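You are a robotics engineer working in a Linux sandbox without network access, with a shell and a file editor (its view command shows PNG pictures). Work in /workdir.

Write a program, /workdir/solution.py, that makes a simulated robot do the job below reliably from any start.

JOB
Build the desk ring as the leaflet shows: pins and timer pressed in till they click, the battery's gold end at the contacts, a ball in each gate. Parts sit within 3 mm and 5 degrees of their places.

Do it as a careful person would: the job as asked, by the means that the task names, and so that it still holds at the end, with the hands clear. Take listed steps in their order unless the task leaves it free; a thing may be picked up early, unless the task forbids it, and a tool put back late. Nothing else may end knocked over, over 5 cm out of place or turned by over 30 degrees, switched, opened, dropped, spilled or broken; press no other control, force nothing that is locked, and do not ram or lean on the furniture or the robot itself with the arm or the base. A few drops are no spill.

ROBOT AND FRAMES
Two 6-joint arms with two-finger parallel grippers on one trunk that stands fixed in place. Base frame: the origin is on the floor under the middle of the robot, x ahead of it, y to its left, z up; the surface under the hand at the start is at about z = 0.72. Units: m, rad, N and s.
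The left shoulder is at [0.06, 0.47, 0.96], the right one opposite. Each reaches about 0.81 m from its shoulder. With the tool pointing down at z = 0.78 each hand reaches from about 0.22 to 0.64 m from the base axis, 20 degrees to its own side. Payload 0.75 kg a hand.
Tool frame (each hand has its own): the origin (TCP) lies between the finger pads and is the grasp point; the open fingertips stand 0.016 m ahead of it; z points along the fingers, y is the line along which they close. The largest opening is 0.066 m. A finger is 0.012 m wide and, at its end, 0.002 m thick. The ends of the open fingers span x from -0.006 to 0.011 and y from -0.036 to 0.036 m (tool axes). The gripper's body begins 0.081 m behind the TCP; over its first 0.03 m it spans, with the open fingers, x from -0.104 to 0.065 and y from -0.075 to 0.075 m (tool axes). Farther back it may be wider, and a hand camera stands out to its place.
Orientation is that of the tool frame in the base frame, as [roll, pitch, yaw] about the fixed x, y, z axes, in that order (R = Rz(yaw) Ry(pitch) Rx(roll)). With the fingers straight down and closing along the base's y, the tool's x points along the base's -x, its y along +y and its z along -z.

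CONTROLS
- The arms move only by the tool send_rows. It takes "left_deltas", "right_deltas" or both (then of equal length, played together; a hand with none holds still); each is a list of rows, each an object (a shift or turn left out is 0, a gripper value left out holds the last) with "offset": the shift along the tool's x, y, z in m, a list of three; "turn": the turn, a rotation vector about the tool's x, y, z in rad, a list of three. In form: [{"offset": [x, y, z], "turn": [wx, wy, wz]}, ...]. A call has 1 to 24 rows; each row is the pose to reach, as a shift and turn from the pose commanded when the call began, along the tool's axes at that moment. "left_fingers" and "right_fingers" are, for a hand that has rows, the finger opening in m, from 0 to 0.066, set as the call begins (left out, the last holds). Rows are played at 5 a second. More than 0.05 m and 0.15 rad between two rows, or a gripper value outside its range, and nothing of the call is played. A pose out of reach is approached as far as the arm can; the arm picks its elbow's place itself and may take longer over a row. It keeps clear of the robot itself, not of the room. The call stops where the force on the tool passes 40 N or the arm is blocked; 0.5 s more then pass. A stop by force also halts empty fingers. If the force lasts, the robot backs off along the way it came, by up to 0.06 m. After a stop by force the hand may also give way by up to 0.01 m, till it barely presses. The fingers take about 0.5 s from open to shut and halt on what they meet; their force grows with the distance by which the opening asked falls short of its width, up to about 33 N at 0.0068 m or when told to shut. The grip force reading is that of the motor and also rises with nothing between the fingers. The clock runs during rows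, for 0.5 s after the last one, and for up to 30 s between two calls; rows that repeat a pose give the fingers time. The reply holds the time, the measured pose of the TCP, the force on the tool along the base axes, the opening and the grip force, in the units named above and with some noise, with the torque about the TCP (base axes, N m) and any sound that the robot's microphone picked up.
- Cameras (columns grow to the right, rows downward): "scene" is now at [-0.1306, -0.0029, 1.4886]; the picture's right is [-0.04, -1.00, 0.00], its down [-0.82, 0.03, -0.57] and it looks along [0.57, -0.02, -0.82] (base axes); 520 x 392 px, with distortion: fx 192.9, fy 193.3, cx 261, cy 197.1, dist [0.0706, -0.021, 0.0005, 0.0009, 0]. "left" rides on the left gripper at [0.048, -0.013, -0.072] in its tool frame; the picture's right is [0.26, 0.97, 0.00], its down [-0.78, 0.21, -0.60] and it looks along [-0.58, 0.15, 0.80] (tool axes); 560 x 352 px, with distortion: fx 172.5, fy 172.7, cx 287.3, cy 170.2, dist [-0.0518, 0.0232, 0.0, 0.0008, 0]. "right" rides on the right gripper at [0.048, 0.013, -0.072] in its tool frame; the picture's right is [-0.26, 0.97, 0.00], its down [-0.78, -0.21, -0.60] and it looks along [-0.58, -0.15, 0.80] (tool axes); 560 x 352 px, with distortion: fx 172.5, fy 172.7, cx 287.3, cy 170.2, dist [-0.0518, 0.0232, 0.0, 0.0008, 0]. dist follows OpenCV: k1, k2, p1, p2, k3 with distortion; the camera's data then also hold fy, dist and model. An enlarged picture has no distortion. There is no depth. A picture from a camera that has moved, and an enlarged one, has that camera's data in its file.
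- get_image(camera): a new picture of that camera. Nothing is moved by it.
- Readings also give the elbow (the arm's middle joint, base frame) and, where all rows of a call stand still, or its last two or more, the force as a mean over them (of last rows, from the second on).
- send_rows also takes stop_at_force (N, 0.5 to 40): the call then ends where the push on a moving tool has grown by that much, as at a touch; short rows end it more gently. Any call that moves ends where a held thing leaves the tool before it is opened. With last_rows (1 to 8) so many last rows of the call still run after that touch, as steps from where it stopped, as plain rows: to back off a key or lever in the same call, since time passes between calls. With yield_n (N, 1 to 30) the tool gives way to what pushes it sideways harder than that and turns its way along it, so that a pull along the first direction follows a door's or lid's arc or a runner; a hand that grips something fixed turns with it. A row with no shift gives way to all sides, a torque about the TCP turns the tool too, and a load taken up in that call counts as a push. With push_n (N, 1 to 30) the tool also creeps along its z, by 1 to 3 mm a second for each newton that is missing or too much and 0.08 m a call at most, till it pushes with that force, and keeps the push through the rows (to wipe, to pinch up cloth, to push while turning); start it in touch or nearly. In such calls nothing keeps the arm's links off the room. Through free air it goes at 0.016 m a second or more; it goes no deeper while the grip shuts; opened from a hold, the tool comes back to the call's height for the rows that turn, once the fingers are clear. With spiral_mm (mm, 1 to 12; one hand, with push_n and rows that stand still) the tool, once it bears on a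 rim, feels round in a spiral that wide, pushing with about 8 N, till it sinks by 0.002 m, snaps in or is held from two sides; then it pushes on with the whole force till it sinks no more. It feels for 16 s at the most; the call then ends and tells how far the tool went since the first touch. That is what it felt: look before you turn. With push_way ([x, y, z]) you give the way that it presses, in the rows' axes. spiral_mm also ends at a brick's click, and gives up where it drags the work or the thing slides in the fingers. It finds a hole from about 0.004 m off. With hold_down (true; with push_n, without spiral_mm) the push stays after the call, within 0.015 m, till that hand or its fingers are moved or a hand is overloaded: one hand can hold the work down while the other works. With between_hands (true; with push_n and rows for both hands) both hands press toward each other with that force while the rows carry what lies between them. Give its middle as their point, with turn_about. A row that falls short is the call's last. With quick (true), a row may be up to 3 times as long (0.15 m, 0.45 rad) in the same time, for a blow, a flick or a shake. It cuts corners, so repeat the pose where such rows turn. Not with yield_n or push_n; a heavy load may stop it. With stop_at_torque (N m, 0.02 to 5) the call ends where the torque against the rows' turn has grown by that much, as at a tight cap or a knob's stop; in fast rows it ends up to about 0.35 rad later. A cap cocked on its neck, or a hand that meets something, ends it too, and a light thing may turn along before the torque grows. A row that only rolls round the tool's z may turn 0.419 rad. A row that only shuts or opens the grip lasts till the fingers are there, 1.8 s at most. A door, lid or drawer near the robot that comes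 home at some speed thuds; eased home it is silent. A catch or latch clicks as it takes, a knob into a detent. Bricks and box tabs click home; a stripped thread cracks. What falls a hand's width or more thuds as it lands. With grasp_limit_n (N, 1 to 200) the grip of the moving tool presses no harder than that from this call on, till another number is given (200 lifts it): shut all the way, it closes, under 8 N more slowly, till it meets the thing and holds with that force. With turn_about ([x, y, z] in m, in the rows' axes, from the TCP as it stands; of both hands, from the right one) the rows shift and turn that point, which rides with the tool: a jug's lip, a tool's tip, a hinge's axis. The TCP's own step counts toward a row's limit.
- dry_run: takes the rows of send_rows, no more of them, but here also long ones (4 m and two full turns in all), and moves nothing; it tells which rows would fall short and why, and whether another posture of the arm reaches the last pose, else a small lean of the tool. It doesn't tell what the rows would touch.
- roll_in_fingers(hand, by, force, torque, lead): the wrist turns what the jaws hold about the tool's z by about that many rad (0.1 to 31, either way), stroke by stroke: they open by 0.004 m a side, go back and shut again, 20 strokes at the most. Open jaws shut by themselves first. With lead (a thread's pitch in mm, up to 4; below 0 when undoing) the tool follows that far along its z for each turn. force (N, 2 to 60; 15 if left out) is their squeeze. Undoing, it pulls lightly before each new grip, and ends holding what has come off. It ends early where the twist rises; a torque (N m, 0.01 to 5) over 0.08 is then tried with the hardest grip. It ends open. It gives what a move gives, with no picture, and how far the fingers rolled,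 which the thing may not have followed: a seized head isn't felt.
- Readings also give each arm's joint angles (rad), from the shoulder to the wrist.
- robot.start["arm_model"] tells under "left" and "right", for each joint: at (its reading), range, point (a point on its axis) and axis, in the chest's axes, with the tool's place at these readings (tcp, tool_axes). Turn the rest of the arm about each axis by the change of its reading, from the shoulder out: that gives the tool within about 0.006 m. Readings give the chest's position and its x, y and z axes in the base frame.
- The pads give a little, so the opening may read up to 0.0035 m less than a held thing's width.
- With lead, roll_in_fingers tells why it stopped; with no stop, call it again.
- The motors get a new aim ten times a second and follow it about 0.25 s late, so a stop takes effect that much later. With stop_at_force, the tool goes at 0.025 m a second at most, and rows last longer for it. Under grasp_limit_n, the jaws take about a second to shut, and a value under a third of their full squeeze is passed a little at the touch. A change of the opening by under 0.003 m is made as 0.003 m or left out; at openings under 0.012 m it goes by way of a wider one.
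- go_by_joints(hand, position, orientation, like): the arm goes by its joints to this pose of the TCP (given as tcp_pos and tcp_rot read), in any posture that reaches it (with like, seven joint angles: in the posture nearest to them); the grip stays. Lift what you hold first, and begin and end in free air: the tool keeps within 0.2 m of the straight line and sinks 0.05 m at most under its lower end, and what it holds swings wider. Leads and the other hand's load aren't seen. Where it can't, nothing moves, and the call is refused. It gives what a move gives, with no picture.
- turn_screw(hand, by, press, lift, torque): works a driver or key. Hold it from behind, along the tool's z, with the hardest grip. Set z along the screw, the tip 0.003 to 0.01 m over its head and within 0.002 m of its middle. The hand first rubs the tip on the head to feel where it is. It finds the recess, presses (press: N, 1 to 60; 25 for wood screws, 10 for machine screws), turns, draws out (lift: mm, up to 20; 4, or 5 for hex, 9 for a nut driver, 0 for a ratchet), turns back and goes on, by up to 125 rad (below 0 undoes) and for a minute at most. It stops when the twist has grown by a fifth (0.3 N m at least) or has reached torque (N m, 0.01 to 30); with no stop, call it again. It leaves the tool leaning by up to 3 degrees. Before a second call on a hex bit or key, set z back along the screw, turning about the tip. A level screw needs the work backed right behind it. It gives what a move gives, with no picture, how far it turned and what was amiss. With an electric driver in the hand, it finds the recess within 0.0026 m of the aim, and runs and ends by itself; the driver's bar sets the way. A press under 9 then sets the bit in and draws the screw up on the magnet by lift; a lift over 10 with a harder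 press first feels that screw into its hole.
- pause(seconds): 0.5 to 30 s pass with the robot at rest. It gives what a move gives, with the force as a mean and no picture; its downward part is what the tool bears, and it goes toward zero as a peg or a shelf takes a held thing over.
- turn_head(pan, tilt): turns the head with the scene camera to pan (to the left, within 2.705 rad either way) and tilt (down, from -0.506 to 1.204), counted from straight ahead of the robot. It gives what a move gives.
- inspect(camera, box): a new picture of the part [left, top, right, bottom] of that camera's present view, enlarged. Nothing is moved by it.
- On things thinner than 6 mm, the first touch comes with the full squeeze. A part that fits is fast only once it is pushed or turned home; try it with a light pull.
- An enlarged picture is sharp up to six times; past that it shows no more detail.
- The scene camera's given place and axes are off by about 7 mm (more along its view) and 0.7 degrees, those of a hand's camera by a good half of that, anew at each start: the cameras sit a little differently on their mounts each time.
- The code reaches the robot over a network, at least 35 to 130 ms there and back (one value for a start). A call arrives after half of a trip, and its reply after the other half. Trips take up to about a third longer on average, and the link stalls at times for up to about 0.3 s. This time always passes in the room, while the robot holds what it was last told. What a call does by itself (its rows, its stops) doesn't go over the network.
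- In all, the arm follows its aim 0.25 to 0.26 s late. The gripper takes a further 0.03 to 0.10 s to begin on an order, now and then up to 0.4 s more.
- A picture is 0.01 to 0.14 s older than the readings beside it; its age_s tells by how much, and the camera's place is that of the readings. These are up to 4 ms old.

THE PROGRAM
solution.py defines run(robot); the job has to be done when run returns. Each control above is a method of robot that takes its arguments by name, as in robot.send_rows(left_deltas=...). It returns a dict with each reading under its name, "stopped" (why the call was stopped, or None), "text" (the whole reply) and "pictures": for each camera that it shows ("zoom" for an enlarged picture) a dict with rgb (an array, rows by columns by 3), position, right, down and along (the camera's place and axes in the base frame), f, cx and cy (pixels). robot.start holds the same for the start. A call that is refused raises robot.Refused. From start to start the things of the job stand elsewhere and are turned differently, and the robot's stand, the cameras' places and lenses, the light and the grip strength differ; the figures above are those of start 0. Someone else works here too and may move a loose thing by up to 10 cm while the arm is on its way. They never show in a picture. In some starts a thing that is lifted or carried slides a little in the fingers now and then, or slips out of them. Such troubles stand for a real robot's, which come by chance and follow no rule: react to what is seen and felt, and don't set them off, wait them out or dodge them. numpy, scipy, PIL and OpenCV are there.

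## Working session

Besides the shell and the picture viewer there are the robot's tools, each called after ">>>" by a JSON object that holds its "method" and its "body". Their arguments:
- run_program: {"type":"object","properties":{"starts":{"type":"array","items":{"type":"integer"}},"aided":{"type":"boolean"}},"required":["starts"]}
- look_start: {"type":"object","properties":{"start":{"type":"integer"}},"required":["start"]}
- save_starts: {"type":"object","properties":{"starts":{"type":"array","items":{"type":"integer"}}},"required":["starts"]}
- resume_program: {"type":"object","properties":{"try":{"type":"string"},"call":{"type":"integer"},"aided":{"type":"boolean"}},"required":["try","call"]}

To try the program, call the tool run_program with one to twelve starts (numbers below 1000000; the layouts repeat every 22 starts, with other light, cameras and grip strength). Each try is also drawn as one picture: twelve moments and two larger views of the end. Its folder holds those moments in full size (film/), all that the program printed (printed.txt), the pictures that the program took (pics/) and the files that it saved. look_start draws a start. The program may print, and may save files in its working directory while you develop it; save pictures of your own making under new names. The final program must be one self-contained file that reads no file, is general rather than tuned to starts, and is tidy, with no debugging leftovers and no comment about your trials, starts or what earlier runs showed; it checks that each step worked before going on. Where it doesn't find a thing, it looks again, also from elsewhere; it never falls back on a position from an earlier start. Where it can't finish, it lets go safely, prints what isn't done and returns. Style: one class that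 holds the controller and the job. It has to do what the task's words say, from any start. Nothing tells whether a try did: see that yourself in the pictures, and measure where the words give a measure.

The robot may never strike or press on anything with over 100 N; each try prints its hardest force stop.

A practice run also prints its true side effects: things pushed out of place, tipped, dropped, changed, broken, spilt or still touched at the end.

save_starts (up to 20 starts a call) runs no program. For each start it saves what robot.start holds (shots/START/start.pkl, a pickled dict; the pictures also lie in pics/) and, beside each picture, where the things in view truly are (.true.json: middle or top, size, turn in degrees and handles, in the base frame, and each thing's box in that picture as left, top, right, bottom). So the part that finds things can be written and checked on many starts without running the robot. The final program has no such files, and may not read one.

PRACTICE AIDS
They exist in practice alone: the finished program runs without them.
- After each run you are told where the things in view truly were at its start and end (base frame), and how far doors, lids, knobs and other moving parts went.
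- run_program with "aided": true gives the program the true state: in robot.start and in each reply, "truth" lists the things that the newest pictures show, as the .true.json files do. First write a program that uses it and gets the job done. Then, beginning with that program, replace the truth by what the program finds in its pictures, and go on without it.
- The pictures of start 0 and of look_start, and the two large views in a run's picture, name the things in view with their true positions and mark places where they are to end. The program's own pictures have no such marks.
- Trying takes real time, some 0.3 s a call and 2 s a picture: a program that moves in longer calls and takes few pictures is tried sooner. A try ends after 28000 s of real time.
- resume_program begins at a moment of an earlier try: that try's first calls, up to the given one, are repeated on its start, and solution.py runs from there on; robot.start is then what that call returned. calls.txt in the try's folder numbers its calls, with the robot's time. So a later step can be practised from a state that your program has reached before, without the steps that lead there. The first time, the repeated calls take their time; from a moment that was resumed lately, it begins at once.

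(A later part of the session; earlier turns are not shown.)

```bash
cd /workdir; cat src/a_geom.py src/b_shape.py src/c_parts.py
```

```text
import itertools
from contextlib import suppress
from types import SimpleNamespace as Record

import cv2
import numpy as np
from scipy.optimize import least_squares
from scipy.spatial import ConvexHull
from scipy.spatial.transform import Rotation

MM = 1e-3
DEG = np.pi / 180
UP = np.array([0.0, 0.0, 1.0])


# ---------------------------------------------------------------- frames

def turn(vector):
    return cv2.Rodrigues(np.asarray(vector, float))[0]


def turn_of(rotation):
    return Rotation.from_matrix(rotation[:3, :3]).as_rotvec()


def frame(rotation, place=(0, 0, 0)):
    pose = np.zeros(np.broadcast_shapes(np.shape(rotation)[:-2], np.shape(place)[:-1]) + (4, 4))
    pose[..., :3, :3], pose[..., :3, 3], pose[..., 3, 3] = rotation, place, 1
    return pose


def shift(*place):
    return frame(np.eye(3), place[0] if len(place) == 1 else place)


def about(axis, angle):
    """The pose (or poses) turned about the x, y or z axis."""
    pose = frame(np.eye(3), np.zeros(np.shape(angle) + (3,)))
    i, j = {'x': (1, 2), 'y': (2, 0), 'z': (0, 1)}[axis]
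    pose[..., i, i] = pose[..., j, j] = np.cos(angle)
    pose[..., j, i], pose[..., i, j] = np.sin(angle), -np.sin(angle)
    return pose


def inverse(pose):
    back = np.swapaxes(pose[..., :3, :3], -1, -2)
    return frame(back, -(back @ pose[..., :3, 3:])[..., 0])


def apply(pose, points):
    return np.asarray(points) @ pose[:3, :3].T + pose[:3, 3]


def unit(v):
    return v / np.maximum(np.linalg.norm(v, axis=-1, keepdims=True), 1e-12)


def difference(pose, origin):
    """Shift and turn from origin to pose, along the axes that both are given in."""
    return np.r_[pose[:3, 3] - origin[:3, 3], turn_of(pose[:3, :3] @ origin[:3, :3].T)]


def displaced(pose, step):
    return frame(turn(step[3:]) @ pose[:3, :3], pose[:3, 3] + step[:3])


def heading(pose):
    return np.arctan2(pose[1, 0], pose[0, 0])


def levelled(pose, height):
    return shift(*pose[:2, 3], height) @ about('z', heading(pose))


def wrap(angle):
    return (angle + np.pi) % (2 * np.pi) - np.pi


def turn_between(a, b):
    axis = np.cross(a, b)
    return turn(unit(axis) * np.arctan2(np.linalg.norm(axis), a @ b))


# ---------------------------------------------------------------- shapes (drawn in mm)

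def triangulate(points):
    """Triangles that fill a flat polygon, by clipping its ears."""
    normal = np.cross(points, np.roll(points, -1, 0)).sum(0)
    left, triangles = list(range(len(points))), []
    while len(left) > 3:
        for k in range(len(left)):
            ear = [left[k - 1], left[k], left[(k + 1) % len(left)]]
            a, b, c = points[ear]
            rest = points[[i for i in left if i not in ear]]
            sides = [np.cross(q - p, rest - p) @ normal for p, q in ((a, b), (b, c), (c, a))]
            if np.cross(b - a, c - b) @ normal > 0 and not (np.min(sides, 0) > 1e-9).any():
                break
        triangles.append(ear)
        left.pop(k)
    return triangles + [left]


def loft(rings, colour, caps=True):
    """The solid that runs through a series of equally long point rings."""
    rings = np.asarray(rings, float)
    count, size = rings.shape[:2]
    faces = [[r * size + i, r * size + (i + 1) % size, (r + 1) * size + (i + 1) % size, (r + 1) * size + i]
             for r in range(count - 1) for i in range(size)]
    if caps:
        faces += [list(range(size))[::-1], list(range((count - 1) * size, count * size))]
    points = rings.reshape(-1, 3)
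    volume = sum(np.cross(points[f], np.roll(points[f], -1, 0)).sum(0) @ points[f[0]] for f in faces)
    return points, [f[::-1] for f in faces] if caps and volume < 0 else faces, colour


def rectangle(x0, x1, y0, y1, z):
    return [(x0, y0, z), (x1, y0, z), (x1, y1, z), (x0, y1, z)]


def box(x0, x1, y0, y1, z0, z1, colour, bevel=0):
    rings = [rectangle(x0, x1, y0, y1, z0), rectangle(x0, x1, y0, y1, z1 - bevel)]
    if bevel:
        rings.append(rectangle(x0 + bevel, x1 - bevel, y0 + bevel, y1 - bevel, z1))
    return loft(rings, colour)


def circle(radius, z, x=0, y=0, count=24):
    a = np.arange(count) * 2 * np.pi / count
    radius = radius * (1 + 3.3 / count ** 2)
    return np.c_[x + radius * np.cos(a), y + radius * np.sin(a), np.full(count, z)]


def lathe(profile, colour, count=24):
    return loft([circle(r, z, count=count) for r, z in profile], colour)


def decal(ring, colour):
    return np.asarray(ring, float), [list(range(len(ring)))], colour


def moved(solid, pose):
    return apply(pose, solid[0]), solid[1], solid[2]


def make_shape(solids, spacing=1.5):
    """A rigid thing as coloured triangles and as points along its edges, in metres."""
    corners, triangles, colours, edges, start = [], [], [], [], 0
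    for points, faces, colour in solids:
        beside = {}
        for face in faces:
            ring = points[face]
            normal = unit(np.cross(ring - ring[0], np.roll(ring, -1, 0) - ring[0]).sum(0))
            fan = [[0, 1, 2], [0, 2, 3]] if len(face) == 4 else triangulate(ring)
            triangles += [[start + face[i] for i in t] for t in fan]
            colours += [colour] * len(fan)
            for a, b in zip(face, face[1:] + face[:1]):
                beside.setdefault((min(a, b), max(a, b)), []).append(normal)
        for (a, b), normals in beside.items():
            sharp = len(normals) == 1 or normals[0] @ normals[1] < np.cos(24 * DEG)
            count = max(1, round(np.linalg.norm(points[a] - points[b]) / spacing))
            edges += [(start + a, start + b, (i + 0.5) / count, sharp, *normals[0], *normals[-1])
                      for i in range(count)]
        corners.append(points)
        start += len(points)
    corners, edges = np.vstack(corners) * MM, np.array(edges)
    a, b = corners[edges[:, :2].astype(int).T]
    middle = (corners.min(0) + corners.max(0)) / 2
    return Record(corners=corners, triangles=corners[triangles], colours=np.array(colours), edges=edges,
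                  points=a + (b - a) * edges[:, 2:3], tangents=unit(b - a), sharp=edges[:, 3] > 0,
                  normals=(edges[:, 4:7], edges[:, 7:10]), middle=middle,
                  radius=np.linalg.norm(corners - middle, axis=1).max())


def cast(triangles, rays):
    """Where rays from the origin first meet the triangles: share of the ray, and which triangle."""
    a, b, c = triangles.transpose(1, 0, 2)
    volume = np.einsum('ij,ij->i', a, np.cross(b, c))
    front = np.flatnonzero(volume < -1e-15)
    if not len(front) or not len(rays):
        return np.full(len(rays), np.inf), np.zeros(len(rays), int)
    a, b, c, rays = a[front], b[front], c[front], rays.astype(np.float32)
    u, v, w = (rays @ np.cross(p, q).T.astype(np.float32) for p, q in ((a, b), (b, c), (c, a)))
    inside = np.maximum(np.maximum(u, v), w) <= 0
    share = np.where(inside, volume[front].astype(np.float32) / np.minimum(u + v + w, -1e-20), np.inf)
    first = share.argmin(1)
    return share[np.arange(len(rays)), first], front[first]



def skin_of(shape, spacing):
    """Points all over a shape's surface, about this far apart."""
    points = []
    for a, b, c in shape.triangles:
        a, b, c = min(((a, b, c), (b, c, a), (c, a, b)), key=lambda t: np.linalg.norm(t[1] - t[2]))
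        u, v = (np.linspace(0, 1, int(np.linalg.norm(side) / spacing) + 2) for side in (b - a, c - b))
        points.append((a + u[:, None, None] * (b - a + v[:, None] * (c - b))).reshape(-1, 3))
    points = np.vstack(points)
    return points[np.unique(np.round(points / (0.7 * spacing)) @ (1e8, 1e4, 1), return_index=True)[1]]


# ---------------------------------------------------------------- the kit

TABLE, BOARD_TOP, TRAY_TOP = 0.72, 0.734, 0.74
HALF_TURN = about('z', np.pi)


def finger_pair(opening, margin=0.0, root=-90):
    """Both fingers in the grip frame; with a margin they are drawn that much too large."""
    m = margin
    side = [(5 + m, 16 + m), (15.3 + m, -35.9), (22.3 + m, -44), (23 + m, -62), (17, -66), (17, -90), (-22, -90),
            (-29.1 - m, -51.6), (-5 - m, 16 + m)]
    if root > -90:
        side = [side[0], (5 + 0.1985 * (16 - root), root), (-5 - 0.357 * (16 - root), root), side[-1]]
    faces = [[(x, opening / 2 + start + slope * (16 - z), z) for x, z in side]
             for start, slope in ((-0.1 - m, 0.101), (1.8 + m, 0.45))]
    return [loft(np.array(faces) * (1, sign, 1), 'black') for sign in (1, -1)]


def track_section():
    channel = [(9 * np.cos(a), 28.85 - 9 * np.sin(a)) for a in np.linspace(0, np.pi, 9)]
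    return [(-18, 0), (18, 0), (18, 23.7), (11.9, 28.85), *channel, (-11.9, 28.85), (-18, 23.7)]


def tenons(colour):
    tenon = loft([[(26.8, -5 + b, z), (37 - b, -8.35 + 1.3 * b, z), (37 - b, 8.35 - 1.3 * b, z), (26.8, 5 - b, z)]
                  for z, b in ((0, 0), (8, 0), (10.8, 1.8))], colour)
    return [tenon, moved(tenon, HALF_TURN)]


def gate_solids():
    pad = box(-6.8, 6.8, 18, 20.9, 11.3, 22.2, 'black')
    body = loft([[(x, y, z) for y, z in track_section()] for x in (-26.8, 26.8)], 'orange')
    return [body, pad, moved(pad, HALF_TURN)] + tenons('orange')


def coil_solids():
    level = shift(0, 0, 28.7) @ about('y', np.pi / 2)
    end = [moved(lathe([(17.8, 17.8), (17.8, 26.6)], 'black'), level), moved(decal(circle(8.7, 26.62), 'black'), level)]
    winding = moved(lathe([(16, -17.8), (16, 17.8)], 'copper'), level)
    return [box(-26.8, 26.8, -18, 18, 0, 13.4, 'black'), winding] + end + [moved(s, HALF_TURN) for s in end] + tenons('black')


def curve_solids(colour):
    body = loft([[((70 + y) * np.sin(a), (70 + y) * np.cos(a) - 70, z) for y, z in track_section()]
                 for a in np.linspace(-44.75, 44.75, 15) * DEG], colour)
    eye = [(10.7 * np.cos(a), 34 + 10.7 * np.sin(a)) for a in np.linspace(-0.57, np.pi + 0.57, 15)]
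    lug = loft([[(x, y, z) for x, y in [(9, 17), *eye, (-9, 17)]] for z in (0, 7.4)], colour)
    return [body, lug, decal(circle(4.2, 7.42, 0, 34), colour)]


def timer_solids():
    blades = [box(-9, end, y - 0.4, y + 0.4, 0, 7.5, 'steel') for end, y in ((9.3, 8.85), (1.1, -9.2))]
    return [box(-22.8, 22.8, -17.8, 17.8, 7.5, 22.6, 'purple'), decal(rectangle(-18.2, 18.2, -4.1, 8.8, 22.65), 'black'),
            decal(rectangle(-19.5, 19.5, 11.9, 15.9, 22.65), 'white')] + blades


def battery_solids():
    return [box(-23.8, 12.5, -12.7, 12.7, 0, 17.6, 'blue'), box(12.5, 23.8, -12.7, 12.7, 0, 17.6, 'gold')]


def pin_solids():
    return [lathe([(2.2, 0), (3.85, 2.3), (3.85, 17.3), (7.95, 17.3), (7.95, 31.7), (7, 32.8)], 'black')]


def ball_solids():
    return [lathe([(8.03 * np.sin(a), -8.03 * np.cos(a)) for a in np.linspace(0.1, np.pi - 0.1, 12)], 'steel')]


TRAY_PINS = [(x, 24.8) for x in (-89.6, -41.6, 6.4, 54.4)]
TRAY_BALLS = [(x, -27.6) for x in (-64.5, -17)]


def tray_solids():
    holes = [decal(circle(4.3, 20.02, x, y), 'black') for x, y in TRAY_PINS + TRAY_BALLS]
    return [box(-115, 115, -50, 50, 0, 20, 'yellow'), decal(rectangle(65, 85, -35, -15, 20.02), 'black')] + holes


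def board_solids():
    solids = [box(-122, 122, -122, 122, -14, 0, 'wood')]
    for k, colour in enumerate(('black', 'orange') * 2):
        solids += [moved(solid, about('z', k * np.pi / 2))
                   for solid in (box(-11, 11, 91, 103, 0, 6, colour), decal(circle(4, 0.02, 100.5, 100.5), 'black'))]
    solids += [box(-18, 18, 14, 49.5, 0, 9.8, 'slate'), decal(rectangle(-15.1, 15.1, 45.8, 49.4, 9.85), 'white'),
               decal(rectangle(-10, 10, 39.1, 41.6, 9.85), 'black'), decal(rectangle(-9.8, 2.1, 21.1, 23.7, 9.85), 'black')]
    walls = ((0, 0), (0, 7.7), (1.15, 7.7), (4, 6.4), (4, 0))
    solids += [loft([rectangle(-28.7 + i, 28.7 - i, -51.6 + i, -16.2 - i, z) for i, z in walls], 'black', caps=False)]
    return solids + [box(28.7, 37.8, y, y + 7.8, 0, 6.6, 'gold') for y in (-44.7, -30.9)]


def leaflet_solids():
    panels = [decal(rectangle(-93, -6, *span, 0.02), 'white') for span in ((-204, -102), (-102, 51), (51, 204))]
    return [moved(solid, about('y', 120 * DEG) @ about('x', np.pi)) for solid in [box(-297, 0, -210, 210, -4, 0, 'white')] + panels]


def resting_poses(shape, centre):
    """The ways in which a shape can lie on a level top, the one with the broadest footing first."""
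    hull, footing = ConvexHull(shape.corners), {}
    for triangle, plane in zip(shape.corners[hull.simplices], hull.equations):
        sides = np.cross(np.roll(triangle, -1, 0) - triangle, centre - triangle) @ plane[:3]
        area, stable = footing.get(key := tuple(np.round(plane[:3], 2) + 0.0), (0, False))
        footing[key] = area + abs(sides.sum()), stable or sides.min() * sides.max() >= -1e-14
    rests = []
    for normal, (area, stable) in sorted(footing.items(), key=lambda item: -item[1][0]):
        if stable and area > 2e-4 and all(rest[2, :3] @ normal > -0.9 for rest in rests):
            rests.append(frame(turn_between(unit(np.array(normal) + (0, 1e-9, 0)), -UP)))
    return rests


def grips_of(skin, pinches, reach, signs):
    """All grips round the pinches (point, closing axis, width, cost) in which only the pads meet the part."""
    poses, widths, costs = [], [], []
    for point, axis, width, cost in pinches:
        for y, angle in itertools.product(np.outer(signs, axis), np.arange(48) * np.pi / 24):
            z = turn(y * angle) @ unit(np.cross(y, np.cross(y, UP + 1e-9)))
            pose = frame(np.c_[np.cross(y, z), y, z], (np.array(point) - (16 - reach) * z) * MM)
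            px, py, pz = apply(inverse(pose), skin).T / MM
            back, aside = 16 - pz, np.abs(py) - width / 2
            if not ((back > -1) & (px < 6.5 + 0.2 * back) & (px > -6.5 - 0.36 * back) & (aside > 0.9 + 0.1 * back)
                    & (aside < 8 + 0.45 * back) | (back > 70) & (np.abs(py) < 75) & (np.abs(px) < 40)).any():
                poses.append(pose), widths.append(width * MM), costs.append(cost)
    return Record(poses=np.array(poses), widths=np.array(widths), costs=np.array(costs))


def make_kind(name, colour, solids, seats=(), pinches=(), turns=(np.eye(4),), centre=None, rests=None, reach=3.5,
              entry=(), release=0.0):
    """A kind of part. seats: its places on the board; turns: the turns that leave it looking the same;
    entry: the points (mm from the seat) by which it goes in; release: how far above the seat it is let go."""
    shape = make_shape(solids, 0.9 if name == 'pin' else 1.5 if pinches else 2.5)
    centre = shape.middle if centre is None else np.array(centre) * MM
    rests = [np.eye(4)] + [r for r in resting_poses(shape, centre) if r[2, 2] < 0.99] if rests is None else rests
    skin, footing = skin_of(shape, 1.5 * MM), skin_of(shape, 3 * MM)
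    footing = footing[footing[:, 2] > 17.2 * MM] if name == 'pin' else footing
    rests = [shift(np.r_[-apply(r, shape.middle)[:2], -apply(r, footing)[:, 2].min()]) @ r for r in rests]
    return Record(name=name, colour=colour, solids=solids, shape=shape, skin=skin, footing=footing,
                  rests=rests, centre=centre, seats=list(seats), turns=np.array(turns), entry=np.array(entry) * MM, release=release,
                  grips=grips_of(skin, pinches, reach, (1, -1) if len(turns) == 1 else (1,)) if pinches else None)


def make_kit():
    """The kinds of things: board, tray, leaflet, and the parts in the order of the leaflet's steps."""
    x, y = (1, 0, 0), (0, 1, 0)
    both_ways = np.eye(4), HALF_TURN
    sides = [about('z', k * np.pi / 2) @ shift(0, 0.097, 0) for k in range(4)]
    corners = [about('z', (k - 0.5) * np.pi / 2) @ shift(0, 0.027 * np.sqrt(2) + 0.07, 0) for k in range(4)]
    round_coil = [((along, 0, 28.7), (0, np.cos(a), np.sin(a)), width, 0.4 + abs(along) / 25 + 2 * abs(a))
                  for along, width in ((0, 32), (-22, 35.6), (22, 35.6)) for a in np.arange(-2, 3) * 17 * DEG]
    coil_ends = [((0, 13 * np.sin(a), 28.7 + 13 * np.cos(a)), x, 53.3, 1.0) for a in np.arange(8) * 45 * DEG]
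    along_curve = [((70 * np.sin(a), 70 * np.cos(a) - 70, 17.5), (np.sin(a), np.cos(a), 0), 36.3, 4 * a * a)
                   for a in np.arange(-4, 5) * 9 * DEG]
    ball_turns = [about('z', a * DEG) @ about('y', b * DEG) @ about('x', c * DEG)
                  for a in range(0, 360, 15) for b in range(-45, 31, 15) for c in (-15, 0, 15)]
    parts = [
        make_kind('coil block', 'copper', coil_solids(), sides[::2], turns=both_ways, centre=(0, 0, 22), entry=[(0, 0, 9)],
                  pinches=round_coil + coil_ends + [((0, 0, 10), y, 36, 0)]),
        make_kind('gate block', 'orange', gate_solids(), sides[1::2], turns=both_ways, centre=(0, 0, 12), entry=[(0, 0, 9)],
                  pinches=[((0, 0, 17.5), y, 41.8, 0), ((0, 0, 17), x, 53.6, 0.6),
                           ((-19, 0, 18), y, 36, 1.2), ((19, 0, 18), y, 36, 1.2)]),
        *[make_kind(f'{colour} curve', colour, curve_solids(colour), corners[k::2], along_curve, centre=(0, -5, 12),
                    entry=[(0, 7, 47), (0, 7, 17), (0, 3.5, 15.5), (0, 0.7, 14.5)]) for k, colour in enumerate(('grey', 'green'))],
        make_kind('pin', 'black', pin_solids(), [c @ shift(0, 0.034, -0.0099) for c in corners],
                  [((0, 0, 24.5), y, 15.6, 0), ((0, 0, 28.5), y, 15.6, 0.3), ((0, 0, 16.35), UP, 32.7, 2)],
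                  about('z', np.arange(24) * np.pi / 12), (0, 0, 22), [np.eye(4), about('y', np.pi / 2), about('y', np.pi)],
                  reach=4, entry=[(0, 0, 20)], release=8 * MM),
        make_kind('timer', 'purple', timer_solids(), [shift(0, 0.0316, 0.0023)], centre=(0, 0, 15), entry=[(0, 0, 11)],
                  pinches=[((0, 0, 16), y, 36, 0), ((0, 0, 16), x, 46, 0.1)]),
        make_kind('battery', 'blue', battery_solids(), [shift(0, -0.0339, 0)], entry=[(0, 0, 11)],
                  pinches=[((0, 0, z), axis, width, 0.1 * (z - 9)) for axis, width in ((y, 26), (x, 48)) for z in (9, 14.5)],
                  release=1.5 * MM),
        make_kind('ball', 'steel', ball_solids(), [s @ shift(0, 0, 0.0279) for s in sides[1::2]], [((0, 0, 0), y, 16, 0)],
                  ball_turns, rests=[np.eye(4)], reach=3, entry=[(0, 0, 14)], release=2 * MM)]
    straight = parts[-1].grips.poses[:, 2, 2] < -0.999
    parts[-1].grips = Record(**{key: values[straight][:1] for key, values in vars(parts[-1].grips).items()})
    handles = [((0, 31.8, 7.5), x, 36, 0.2), ((0, 31.8, 7.5), y, 35.5, 0.2), ((0, -33.9, 6.5), y, 35.4, 0)]
    board = make_kind('board', 'wood', board_solids(), pinches=handles, centre=(0, 0, 0), rests=[np.eye(4)], reach=2.5)
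    tray = make_kind('tray', 'yellow', tray_solids(), rests=[np.eye(4)])
    return board, tray, make_kind('leaflet', 'white', leaflet_solids(), rests=[np.eye(4)]), parts
```

```bash
cd /workdir; cat src/f_kin.py src/g_plan.py; cat tmp/dev.py; cat tmp/mk.sh; cat tmp/devsol.py
```

```text
# ---------------------------------------------------------------- arms

UPPER_ARM, FOREARM, HAND, BEND = np.hypot(0.3, 0.06), 0.3, 0.1997, np.arctan2(0.06, 0.3)
JOINT_RANGE = np.array([[-0.9, -1.0, 0.45, -2.2, 0.24, -2.97], [1.9, 1.208, 2.7, 2.2, 2.12, 2.97]])
STIFFNESS = np.array([200, 160, 220, 110, 110, 40])
PAD_OFFSET = shift(3.6 * MM, 0, 0.5 * MM) @ about('y', 0.0035)


def tool_at(arm, joints):
    """The tool pose that the robot reads at these joint angles."""
    q = np.moveaxis(joints, -1, 0)
    return (shift(arm.shoulder) @ about('z', arm.sign * q[0]) @ about('y', q[1] + BEND - np.pi / 2)
            @ shift(UPPER_ARM, 0, 0) @ about('y', q[2] - BEND) @ shift(FOREARM, 0, 0) @ about('x', arm.sign * q[3])
            @ about('y', q[4]) @ about('x', arm.sign * q[5]) @ about('y', np.pi / 2) @ shift(0, 0, HAND))


def joints_at(arm, tool):
    """The joint angles for a tool pose, with the elbow up; out of reach, the arm is stretched."""
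    wrist = tool[..., :3, 3] - HAND * tool[..., :3, 2] - arm.shoulder
    span = np.linalg.norm(wrist, axis=-1)
    bearing = np.arctan2(wrist[..., 1], wrist[..., 0])
    rise = np.arccos(np.clip((UPPER_ARM ** 2 + span ** 2 - FOREARM ** 2) / (2 * UPPER_ARM * span), -1, 1))
    shoulder = np.pi / 2 - BEND - np.arcsin(wrist[..., 2] / span) - rise
    elbow = BEND + np.arccos(np.clip((span ** 2 - UPPER_ARM ** 2 - FOREARM ** 2) / (2 * UPPER_ARM * FOREARM), -1, 1))
    rest = about('y', np.pi / 2 - shoulder - elbow) @ about('z', -bearing) @ tool @ about('y', -np.pi / 2)
    return np.stack([arm.sign * bearing, shoulder, elbow, arm.sign * np.arctan2(rest[..., 1, 0], -rest[..., 2, 0]),
                     np.arccos(np.clip(rest[..., 0, 0], -1, 1)),
                     arm.sign * np.arctan2(rest[..., 0, 1], rest[..., 0, 2])], -1)


def grip_at(arm, joints, error=None):
    """Where the fingers truly are: error holds the offsets of the six joints and of the shoulder's place."""
    error = arm.error if error is None else error
    return shift(error[6:]) @ tool_at(arm, joints + error[:6]) @ PAD_OFFSET


def joints_for(arm, grip):
    return joints_at(arm, shift(-arm.error[6:]) @ grip @ inverse(PAD_OFFSET)) - arm.error[:6]


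def leeway(joints):
    """How far the joint nearest to the end of its usable range is from it."""
    return np.minimum(joints - JOINT_RANGE[0], JOINT_RANGE[1] - joints).min(-1)


def friction_lag(joints, way):
    """How far each joint stays off its aim after moving this way (-1 to 1): it sags, and friction holds it."""
    upper, fore = np.sin(joints[1] + BEND), np.sin(joints[1] + joints[2])
    middle = np.array([0, 6 + 21 * upper, 2 + 5 * fore, 0, 0, 0])
    half = np.array([2.5, 5 + 16 * upper, 3 + 4 * fore, 2, 3.5, 2])
    return (middle - way * half) / 1000


def pushing(arm, joints, force):
    """How far beyond the joints their aims must lie for the tool to push with this force."""
    places = tool_at(arm, joints + 1e-5 * np.eye(7, 6))[:, :3, 3]
    return (places[:6] - places[6]) / 1e-5 @ force / STIFFNESS


def pointing(place, bearing, lean=0.0):
    """A grip pose with the fingers down, leaning toward the bearing that its camera looks along."""
    return shift(place) @ about('z', bearing) @ about('y', np.pi - lean)


def drawn_back(grip, distance):
    """A grip pose lifted along the faces that it closes on."""
    return shift(distance * unit(UP - grip[:3, 1] * grip[2, 1])) @ grip


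# ---------------------------------------------------------------- room to move

MAP_CORNER, MAP_SIZE = np.array([0.0, -0.75]), np.array([1000, 1500])
FINGER_ROOM = ((7 * MM, 5, 0.0), (5 * MM, 3, 0.8), (3.3 * MM, 2, 2.5), (2.5 * MM, 1, 6.0))
STOP_COST = 2.0
SKEWS = [shift(0, 0, 0.0125) @ about('z', twist) @ about('x', tilt) @ shift(0, 0, -0.0125)
         for twist, tilt in itertools.product((0, -0.24, 0.24), (0, -0.17, 0.17))]
HAND_BODY = skin_of(make_shape([box(-30, 28, -75, 75, -115, -81, ''), box(34, 62, -26, 26, -95, -67, ''),
                                box(-108, -28, -24, 24, -135, -78, ''), box(-42, 42, -42, 42, -235, -115, '')]), 0.02)
FINGER = np.array([(x * (5 + back * (0.2 if x > 0 else 0.36)), start + slope * back, 16 - back)
                   for back in (0, 2, 4, 7, 10, 13, 17, 21, 26, 32, 39, 47, 56, 67)
                   for x in (-1, -0.33, 0.33, 1) for start, slope in ((0, 0.1), (1.9, 0.45))]) * MM


def table_map(edge, right, left):
    """Heights of the bare table and the robot's stand; where the table's extent isn't known, they lie lower."""
    x, y = MAP_CORNER[:, None, None] + np.indices(MAP_SIZE) * MM
    heights = np.where((x > edge) & (y > right) & (y < left), TABLE, TABLE - 5 * MM)
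    heights[x < 0.19] = 0.835
    heights[(x < 0.16) & (np.abs(np.abs(y) - 0.47) < 0.1)] = 1.0
    return heights.astype(np.float32)


def cells(points):
    index = np.clip(((points[..., :2] - MAP_CORNER) / MM + 0.5).astype(np.int32), 0, MAP_SIZE - 1)
    return index[..., 0], index[..., 1]


def ground_of(heights, things):
    """Height maps of the table with these things on it, their outlines widened by 0 to 12 mm."""
    heights = heights.copy()
    for thing in things:
        points = apply(thing.pose, thing.kind.skin)
        np.maximum.at(heights, cells(points), points[:, 2].astype(np.float32))
    ground = {0: cv2.morphologyEx(heights, cv2.MORPH_CLOSE, np.ones((3, 3)))}
    for margin in (1, 2, 3, 5):
        ground[margin] = cv2.dilate(ground[0], disc(margin))
    ground[12] = cv2.dilate(ground[5], np.ones((13, 13)))
    return ground


def headroom(heights, poses, points):
    """For each pose, how far the lowest of the points is above the map."""
    world = points @ np.swapaxes(poses[:, :3, :3], 1, 2) + poses[:, None, :3, 3]
    return (world[..., 2] - heights[cells(world)]).min(1, initial=np.inf)


def fingers_at(openings):
    one = FINGER + np.multiply.outer(openings, (0, 0.5, 0))[..., None, :]
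    return np.concatenate([one, one * (1, -1, 1)], -2)


def rate_grips(arm, grips, widths, ground):
    """How awkward each grip pose is (infinite where it can't be taken), and how wide to open for it."""
    costs, openings = np.full(len(grips), np.inf), np.zeros(len(grips))
    live = np.flatnonzero((grips[:, 2, 2] < -0.5) & (np.abs(grips[:, 2, 1]) < 0.6))
    low, high = (joints_for(arm, shift(0, 0, rise) @ grips[live]) for rise in (0, 0.06))
    slack = np.minimum(leeway(low), leeway(high))
    keep = (slack > 0) & (np.abs(high - low).max(1) < 0.7)
    live, slack, low = live[keep], slack[keep], low[keep]
    base = (3 * np.arccos(-grips[live, 2, 2].clip(-1, 1)) ** 2 + 8 * grips[live, 2, 1] ** 2
            + 0.6 * np.maximum(-grips[live, 2, 0], 0) + 12 * np.maximum(0.25 - slack, 0) ** 2 * 4 + 0.15 * low[:, 3] ** 2)
    for pose in arm.mishaps:
        near = np.linalg.norm(grips[live, :2, 3] - pose[:2, 3], axis=1) < 0.06
        base += 2 * near * np.exp(4 * (np.einsum('kij,ij->k', grips[live, :3, :3], pose[:3, :3]) - 3))
    for start in range(0, len(live), 3000):
        chunk, cost = live[start:start + 3000], base[start:start + 3000]
        room = headroom(ground[12], grips[chunk], HAND_BODY)
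        chunk, cost = chunk[room > 0.006], (cost + 100 * np.maximum(0.02 - room, 0))[room > 0.006]
        for gap, margin, extra in FINGER_ROOM:
            opening = np.minimum(widths[chunk] + 2 * gap, 0.0655)
            room = headroom(ground[margin], grips[chunk], fingers_at(opening))
            fits = room > 1.2 * MM
            costs[chunk[fits]] = (cost + extra + 500 * np.maximum(3.5 * MM - room, 0))[fits]
            openings[chunk[fits]] = opening[fits]
            chunk, cost = chunk[~fits], cost[~fits]
    return costs, openings


def grip_table(arms, kind, poses, ground, skew=SKEWS[0]):
    """For each pose of a part, each arm and each grip: the least cost, with the opening and the turn that give it."""
    grips = np.array(poses)[:, None, None] @ kind.turns[:, None] @ (kind.grips.poses @ skew)
    widths = np.broadcast_to(kind.grips.widths, grips.shape[:3]).ravel()
    rated = np.array([rate_grips(arm, grips.reshape(-1, 4, 4), widths, ground) for arm in arms])
    costs, openings = np.moveaxis(rated.reshape(len(arms), 2, *grips.shape[:3]), (1, 2, 3), (0, 2, 1))
    turns = costs.argmin(0)
    return Record(costs=costs.min(0) + kind.grips.costs / 2, turns=turns,
                  openings=np.take_along_axis(openings, turns[None], 0)[0])


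def resting_places(arms, kind, rests, ground):
    """Poses in which a part can be set down: level, clear of other things, and handy for both arms or for one."""
    places = lattice(0.21, 0.54, 0, step=0.015) + (0.44, 0, 0)
    support = cv2.erode(ground[0], disc(6))
    places[:, 2] = support[cells(places)]
    places = places[np.abs(places[:, 2:] - (TABLE, BOARD_TOP, TRAY_TOP)).min(1) < MM]
    reach = np.array([np.linalg.norm(places[:, :2] - arm.shoulder[:2], axis=1) for arm in arms])
    wishes = [(reach.max(0), 3), (reach[0] + 2 * np.maximum(reach[1] - 0.62, 0), 2),
              (reach[1] + 2 * np.maximum(reach[0] - 0.62, 0), 2), *[(np.abs(r - 0.42), 1) for r in reach]]
    poses = []
    for rest, yaw in itertools.product(rests, np.arange(1 if kind.name == 'ball' else 24) * np.pi / 12):
        lying = about('z', yaw) @ rest
        outline = apply(lying, thinned(kind.footing, 150))
        spots = cells(places[:, None] + outline)
        clear = ((ground[12][spots].max(1) < places[:, 2] + MM) & (support[spots].min(1) > places[:, 2] - MM))
        for rank, count in wishes:
            for _ in range(count if len(rests) == 1 else 1):
                if clear.any():
                    place = places[np.where(clear, rank, np.inf).argmin()]
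                    poses.append(shift(place) @ lying)
                    clear &= np.linalg.norm(places - place, axis=1) > 0.028
    return poses


def next_leg(arms, parts, grounds, goals, stops, ground):
    """Who takes which part how, and where to, on the cheapest way to the hardest goal that can be reached.

    grounds holds the ground without each part; stops gives poses in which a part may be set down and taken anew.
    A part that no hand can take squarely is taken a little askew, to be set down nearer."""
    kind = parts[0].kind
    for skews, detour in ((SKEWS[:1], 0), (SKEWS[1:], 20)):
        sources = [(part, skew, grip_table(arms, kind, [part.pose], under, skew))
                   for part, under in zip(parts, grounds) for skew in skews]
        taking = np.concatenate([table.costs + 12 * np.linalg.norm(turn_of(skew)) for _, skew, table in sources])
        if taking.min() < np.inf:
            break
    placing, between, stopping = grip_table(arms, kind, goals, ground).costs + kind.grips.costs / 2, [], None
    for goal in np.argsort(-placing.min((1, 2))):
        onward, heads = placing[goal] + detour, np.full(placing.shape[1:], -1)
        if max(taking.min(), onward.min()) == np.inf:
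            continue
        if (taking + onward).min() > taking.min() + placing[goal].min() + STOP_COST:
            between = between or stops()
            if between and stopping is None:
                stopping = grip_table(arms, kind, between, ground).costs
            for _ in range(2 if between else 0):
                via = stopping + (stopping + np.minimum(onward, placing[goal])).min((1, 2), keepdims=True) + STOP_COST
                better = via.min(0) < onward
                onward[better], heads[better] = via.min(0)[better], via.argmin(0)[better]
        p, a, g = np.unravel_index((taking + onward).argmin(), taking.shape)
        if np.isfinite(taking[p, a, g] + onward[a, g]):
            part, skew, table = sources[p]
            return Record(part=part, arm=arms[a], turn=kind.turns[table.turns[0, a, g]], hold=kind.grips.poses[g],
                          skew=skew, width=kind.grips.widths[g], opening=table.openings[0, a, g],
                          cost=taking[p, a, g] + onward[a, g], to=goals[goal] if heads[a, g] < 0 else between[heads[a, g]])
    return None
# dev wrapper: logs calls, fits and poses
import glob,pickle,time,sys,os,traceback,resource,functools
os.environ['OMP_NUM_THREADS']='1'
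_src=''.join(open(f).read() for f in sorted(glob.glob('/workdir/src/[a-y]_*.py')))
open('all.py','w').write(_src); exec(compile(_src,os.path.abspath('all.py'),'exec'))
cv2.setNumThreads(1)
np.set_printoptions(precision=1,suppress=True,linewidth=200)
LOG=open('log.txt','w'); JOB=[None]; NF=[0]
def log(*a): print(f'[{JOB[0].ncall} {time.process_time():.0f}s]',*a,file=LOG,flush=True)
def d6(a,b,mid=np.zeros(3)):
    e=difference(a@shift(mid),b@shift(mid)); return f'{e[:3]*1e3}{e[3:]/DEG}'
def snap(views,shape,pose,tag):
    v=views[0]; im=np.clip(255*(v.rgb/255.)**(1/1.3),0,255).astype(np.uint8); im=cv2.resize(im,None,fx=2,fy=2,interpolation=cv2.INTER_CUBIC)
    ch=outline(v,shape,pose,500)[0]
    if len(ch):
        for p in (pixels_of(v,apply(pose,shape.points[ch]))+.5)*2-.5: cv2.circle(im,(int(p[0]*16),int(p[1]*16)),16,(0,255,255),-1,cv2.LINE_AA,4)
    os.makedirs('fits',exist_ok=True); cv2.imwrite(f'fits/{tag}.jpg',im[...,::-1],[1,80])
_refind=refind
def refind(views,shape,guess,*a,**k):
    f=_refind(views,shape,guess,*a,**k); j=JOB[0]; NF[0]+=1
    name=next((q.name for q in j.kinds+[j.tray.kind] if q.shape is shape),'board'); who=sys._getframe(1).f_code.co_name[8:]
    log(f'  fit#{NF[0]} {who} {name} q{f.quality:.2f} n{f.count}',d6(f.pose,guess,shape.middle))
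    if who!='neighbours':
        snap(views,shape,f.pose,f'{NF[0]:03d}')
        if os.environ.get('KEEP') or f.quality<.7: pickle.dump(dict(views=[{x:y for x,y in vars(v).items() if x not in('tone','maps','hiding')} for v in views],hiding=[(s.triangles.astype(np.float32),s.middle,s.radius,p) for s,p in views[0].hiding],name=name,guess=guess,a=a,k=k,pose=f.pose,home=[(p.kind.name,p.seat) for p in j.parts if p.home]),open(f'fits/{NF[0]:03d}.pkl','wb'))
    return f
_next=next_leg
def next_leg(*a):
    l=_next(*a)
    if l:
        G=l.part.pose@l.turn@l.hold
        log(f'LEG {l.part.kind.name} {l.arm.name} cost {l.cost:.1f} from {l.part.pose[:3,3]*1e3} tilt {np.arccos(-G[2,2].clip(-1,1))/DEG:.0f} w {l.width*1e3:.1f} hold {l.hold[:3,3]*1e3} skew {turn_of(l.skew)/DEG} to {l.to[:3,3]*1e3}')
    return l
class Dev(DeskRing):
    ncall=0
    def __init__(s,robot): JOB[0]=s; super().__init__(robot)
    def call(s,control,**k):
        r=super().call(control,**k); s.ncall+=1
        extra=[l.replace('the commanded pose is now the measured one','CM').replace('it sank and bears again, or is held from two sides','SANK').replace('tool went since the first touch','') for l in r['text'].split('\n') if not l.startswith(('time','left_','right_','chest','head pan','left joints','right joints','stops so far'))]
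        if r.get('stopped') or extra and control not in('inspect','get_image'): log('  !!',control,bool(r.get('stopped')),' / '.join(extra)[:400])
        return r
    def line(s,arm,*g,**k):
        super().line(arm,*g,**k); log('  line',sys._getframe(1).f_code.co_name,d6(s.grip(arm),g[-1]),'F',np.array(s.reply[arm.name+'_contact_force']),f'w{s.opening(arm)*1e3:.1f}',k.get('push',''))
    def travel(s,arm,g,**k):
        super().travel(arm,g,**k); log('  travel',arm.name,g[:3,3]*1e3,d6(s.grip(arm),g))
    def calibrate_camera(s,arm): q=super().calibrate_camera(arm); log('cam',arm.name,q); return q
    def calibrate_arm(s,arm): super().calibrate_arm(arm); log('arm',arm.name,arm.error*1e3)
    def survey(s):
        super().survey(); log('SURVEY edge',round(s.edge,3),'board',s.board.pose[:2,3]*1e3,round(heading(s.board.pose)/DEG),'missing',[k.name for k in s.kinds if s.missing(k)],[(p.kind.name[:4],*np.round(p.pose[:3,3]*1e3).astype(int).tolist()) for p in s.parts if not p.home and p.pose is not None])
    def note(s,t): log('TROUBLE',t); print(s.ncall,end=' '); super().note(t)
    def all(s): s.build(); s.finish()
    def advance(s,kind):
        s.dump(); super().advance(kind)
    def check_put(s,arm,part):
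        old=s.mark_home; s.mark_home=lambda p:(s.report(p),old(p))
        try: super().check_put(arm,part)
        finally: del s.mark_home
        if not part.home: s.report(part)
    def report(s,p):
        S=min((s.board.pose@x@t for x in p.kind.seats for t in p.kind.turns[:24]),key=lambda X:np.linalg.norm(difference(X,p.pose)*[1,1,1,.01,.01,.01]))
        log('PUT',p.kind.name,'seat',p.seat,d6(p.pose,S,p.kind.shape.middle))
    def dump(s):
        os.makedirs('state',exist_ok=True)
        pickle.dump(dict(arms=[{k:v for k,v in vars(a).items() if k!='holding'} for a in s.arms],fix=[t.pose for t in(s.board,s.tray,s.leaflet)],parts=[{**vars(p),'kind':p.kind.name} for p in s.parts],head=s.head_error,edge=s.edge,ys=np.flatnonzero(s.table[700]>=np.float32(TABLE))[[0,-1]]*MM+MAP_CORNER[1],last=[p is s.last for p in s.parts],pics={k:{**v,'rgb':v['rgb']*0} for k,v in s.robot.start['pictures'].items()} if not os.path.exists('state/pics.pkl') else None),open(f'state/{s.ncall}.pkl','wb'))
        if not os.path.exists('state/pics.pkl'): os.system(f'cp state/{s.ncall}.pkl state/pics.pkl')
    def load(s,run,n):
        D=pickle.load(open(f'/workdir/runs/{run}/state/{n}.pkl','rb')); K={k.name:k for k in s.kinds}
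        for a,d in zip(s.arms,D['arms']): vars(a).update(d)
        for t,X in zip((s.board,s.tray,s.leaflet),D['fix']): t.pose=X
        s.parts=[Record(**{**p,'kind':K[p['kind']]}) for p in D['parts']]; s.head_error,s.edge=D['head'],D['edge']; s.table=table_map(s.edge,*D['ys'])
        s.last=next((p for p,l in zip(s.parts,D['last']) if l),None); s.update_assembly(); s.ncall=n
        s.robot.start['pictures']=pickle.load(open(f'/workdir/runs/{run}/state/pics.pkl','rb'))['pics']
def guarded(f):
    try: f()
    except Exception: log(traceback.format_exc()); print(traceback.format_exc()[-200:])
    j=JOB[0]; print('calls',j.ncall,'cpu',round(time.process_time()),'MB',resource.getrusage(0).ru_maxrss//1024,'undone',[k.name for k in j.undone()])
# assemble the real, self-contained solution.py
cd /workdir; cat src/0_head.py src/[a-y]_*.py src/z_run.py > solution.py; python -m pyflakes solution.py 2>/dev/null; python -c "import ast;ast.parse(open('/workdir/solution.py').read())"; wc -l solution.py
exec(open('/workdir/tmp/dev.py').read())
os.environ['KEEP']='1'
def run(robot): guarded(Dev(robot).all)
```

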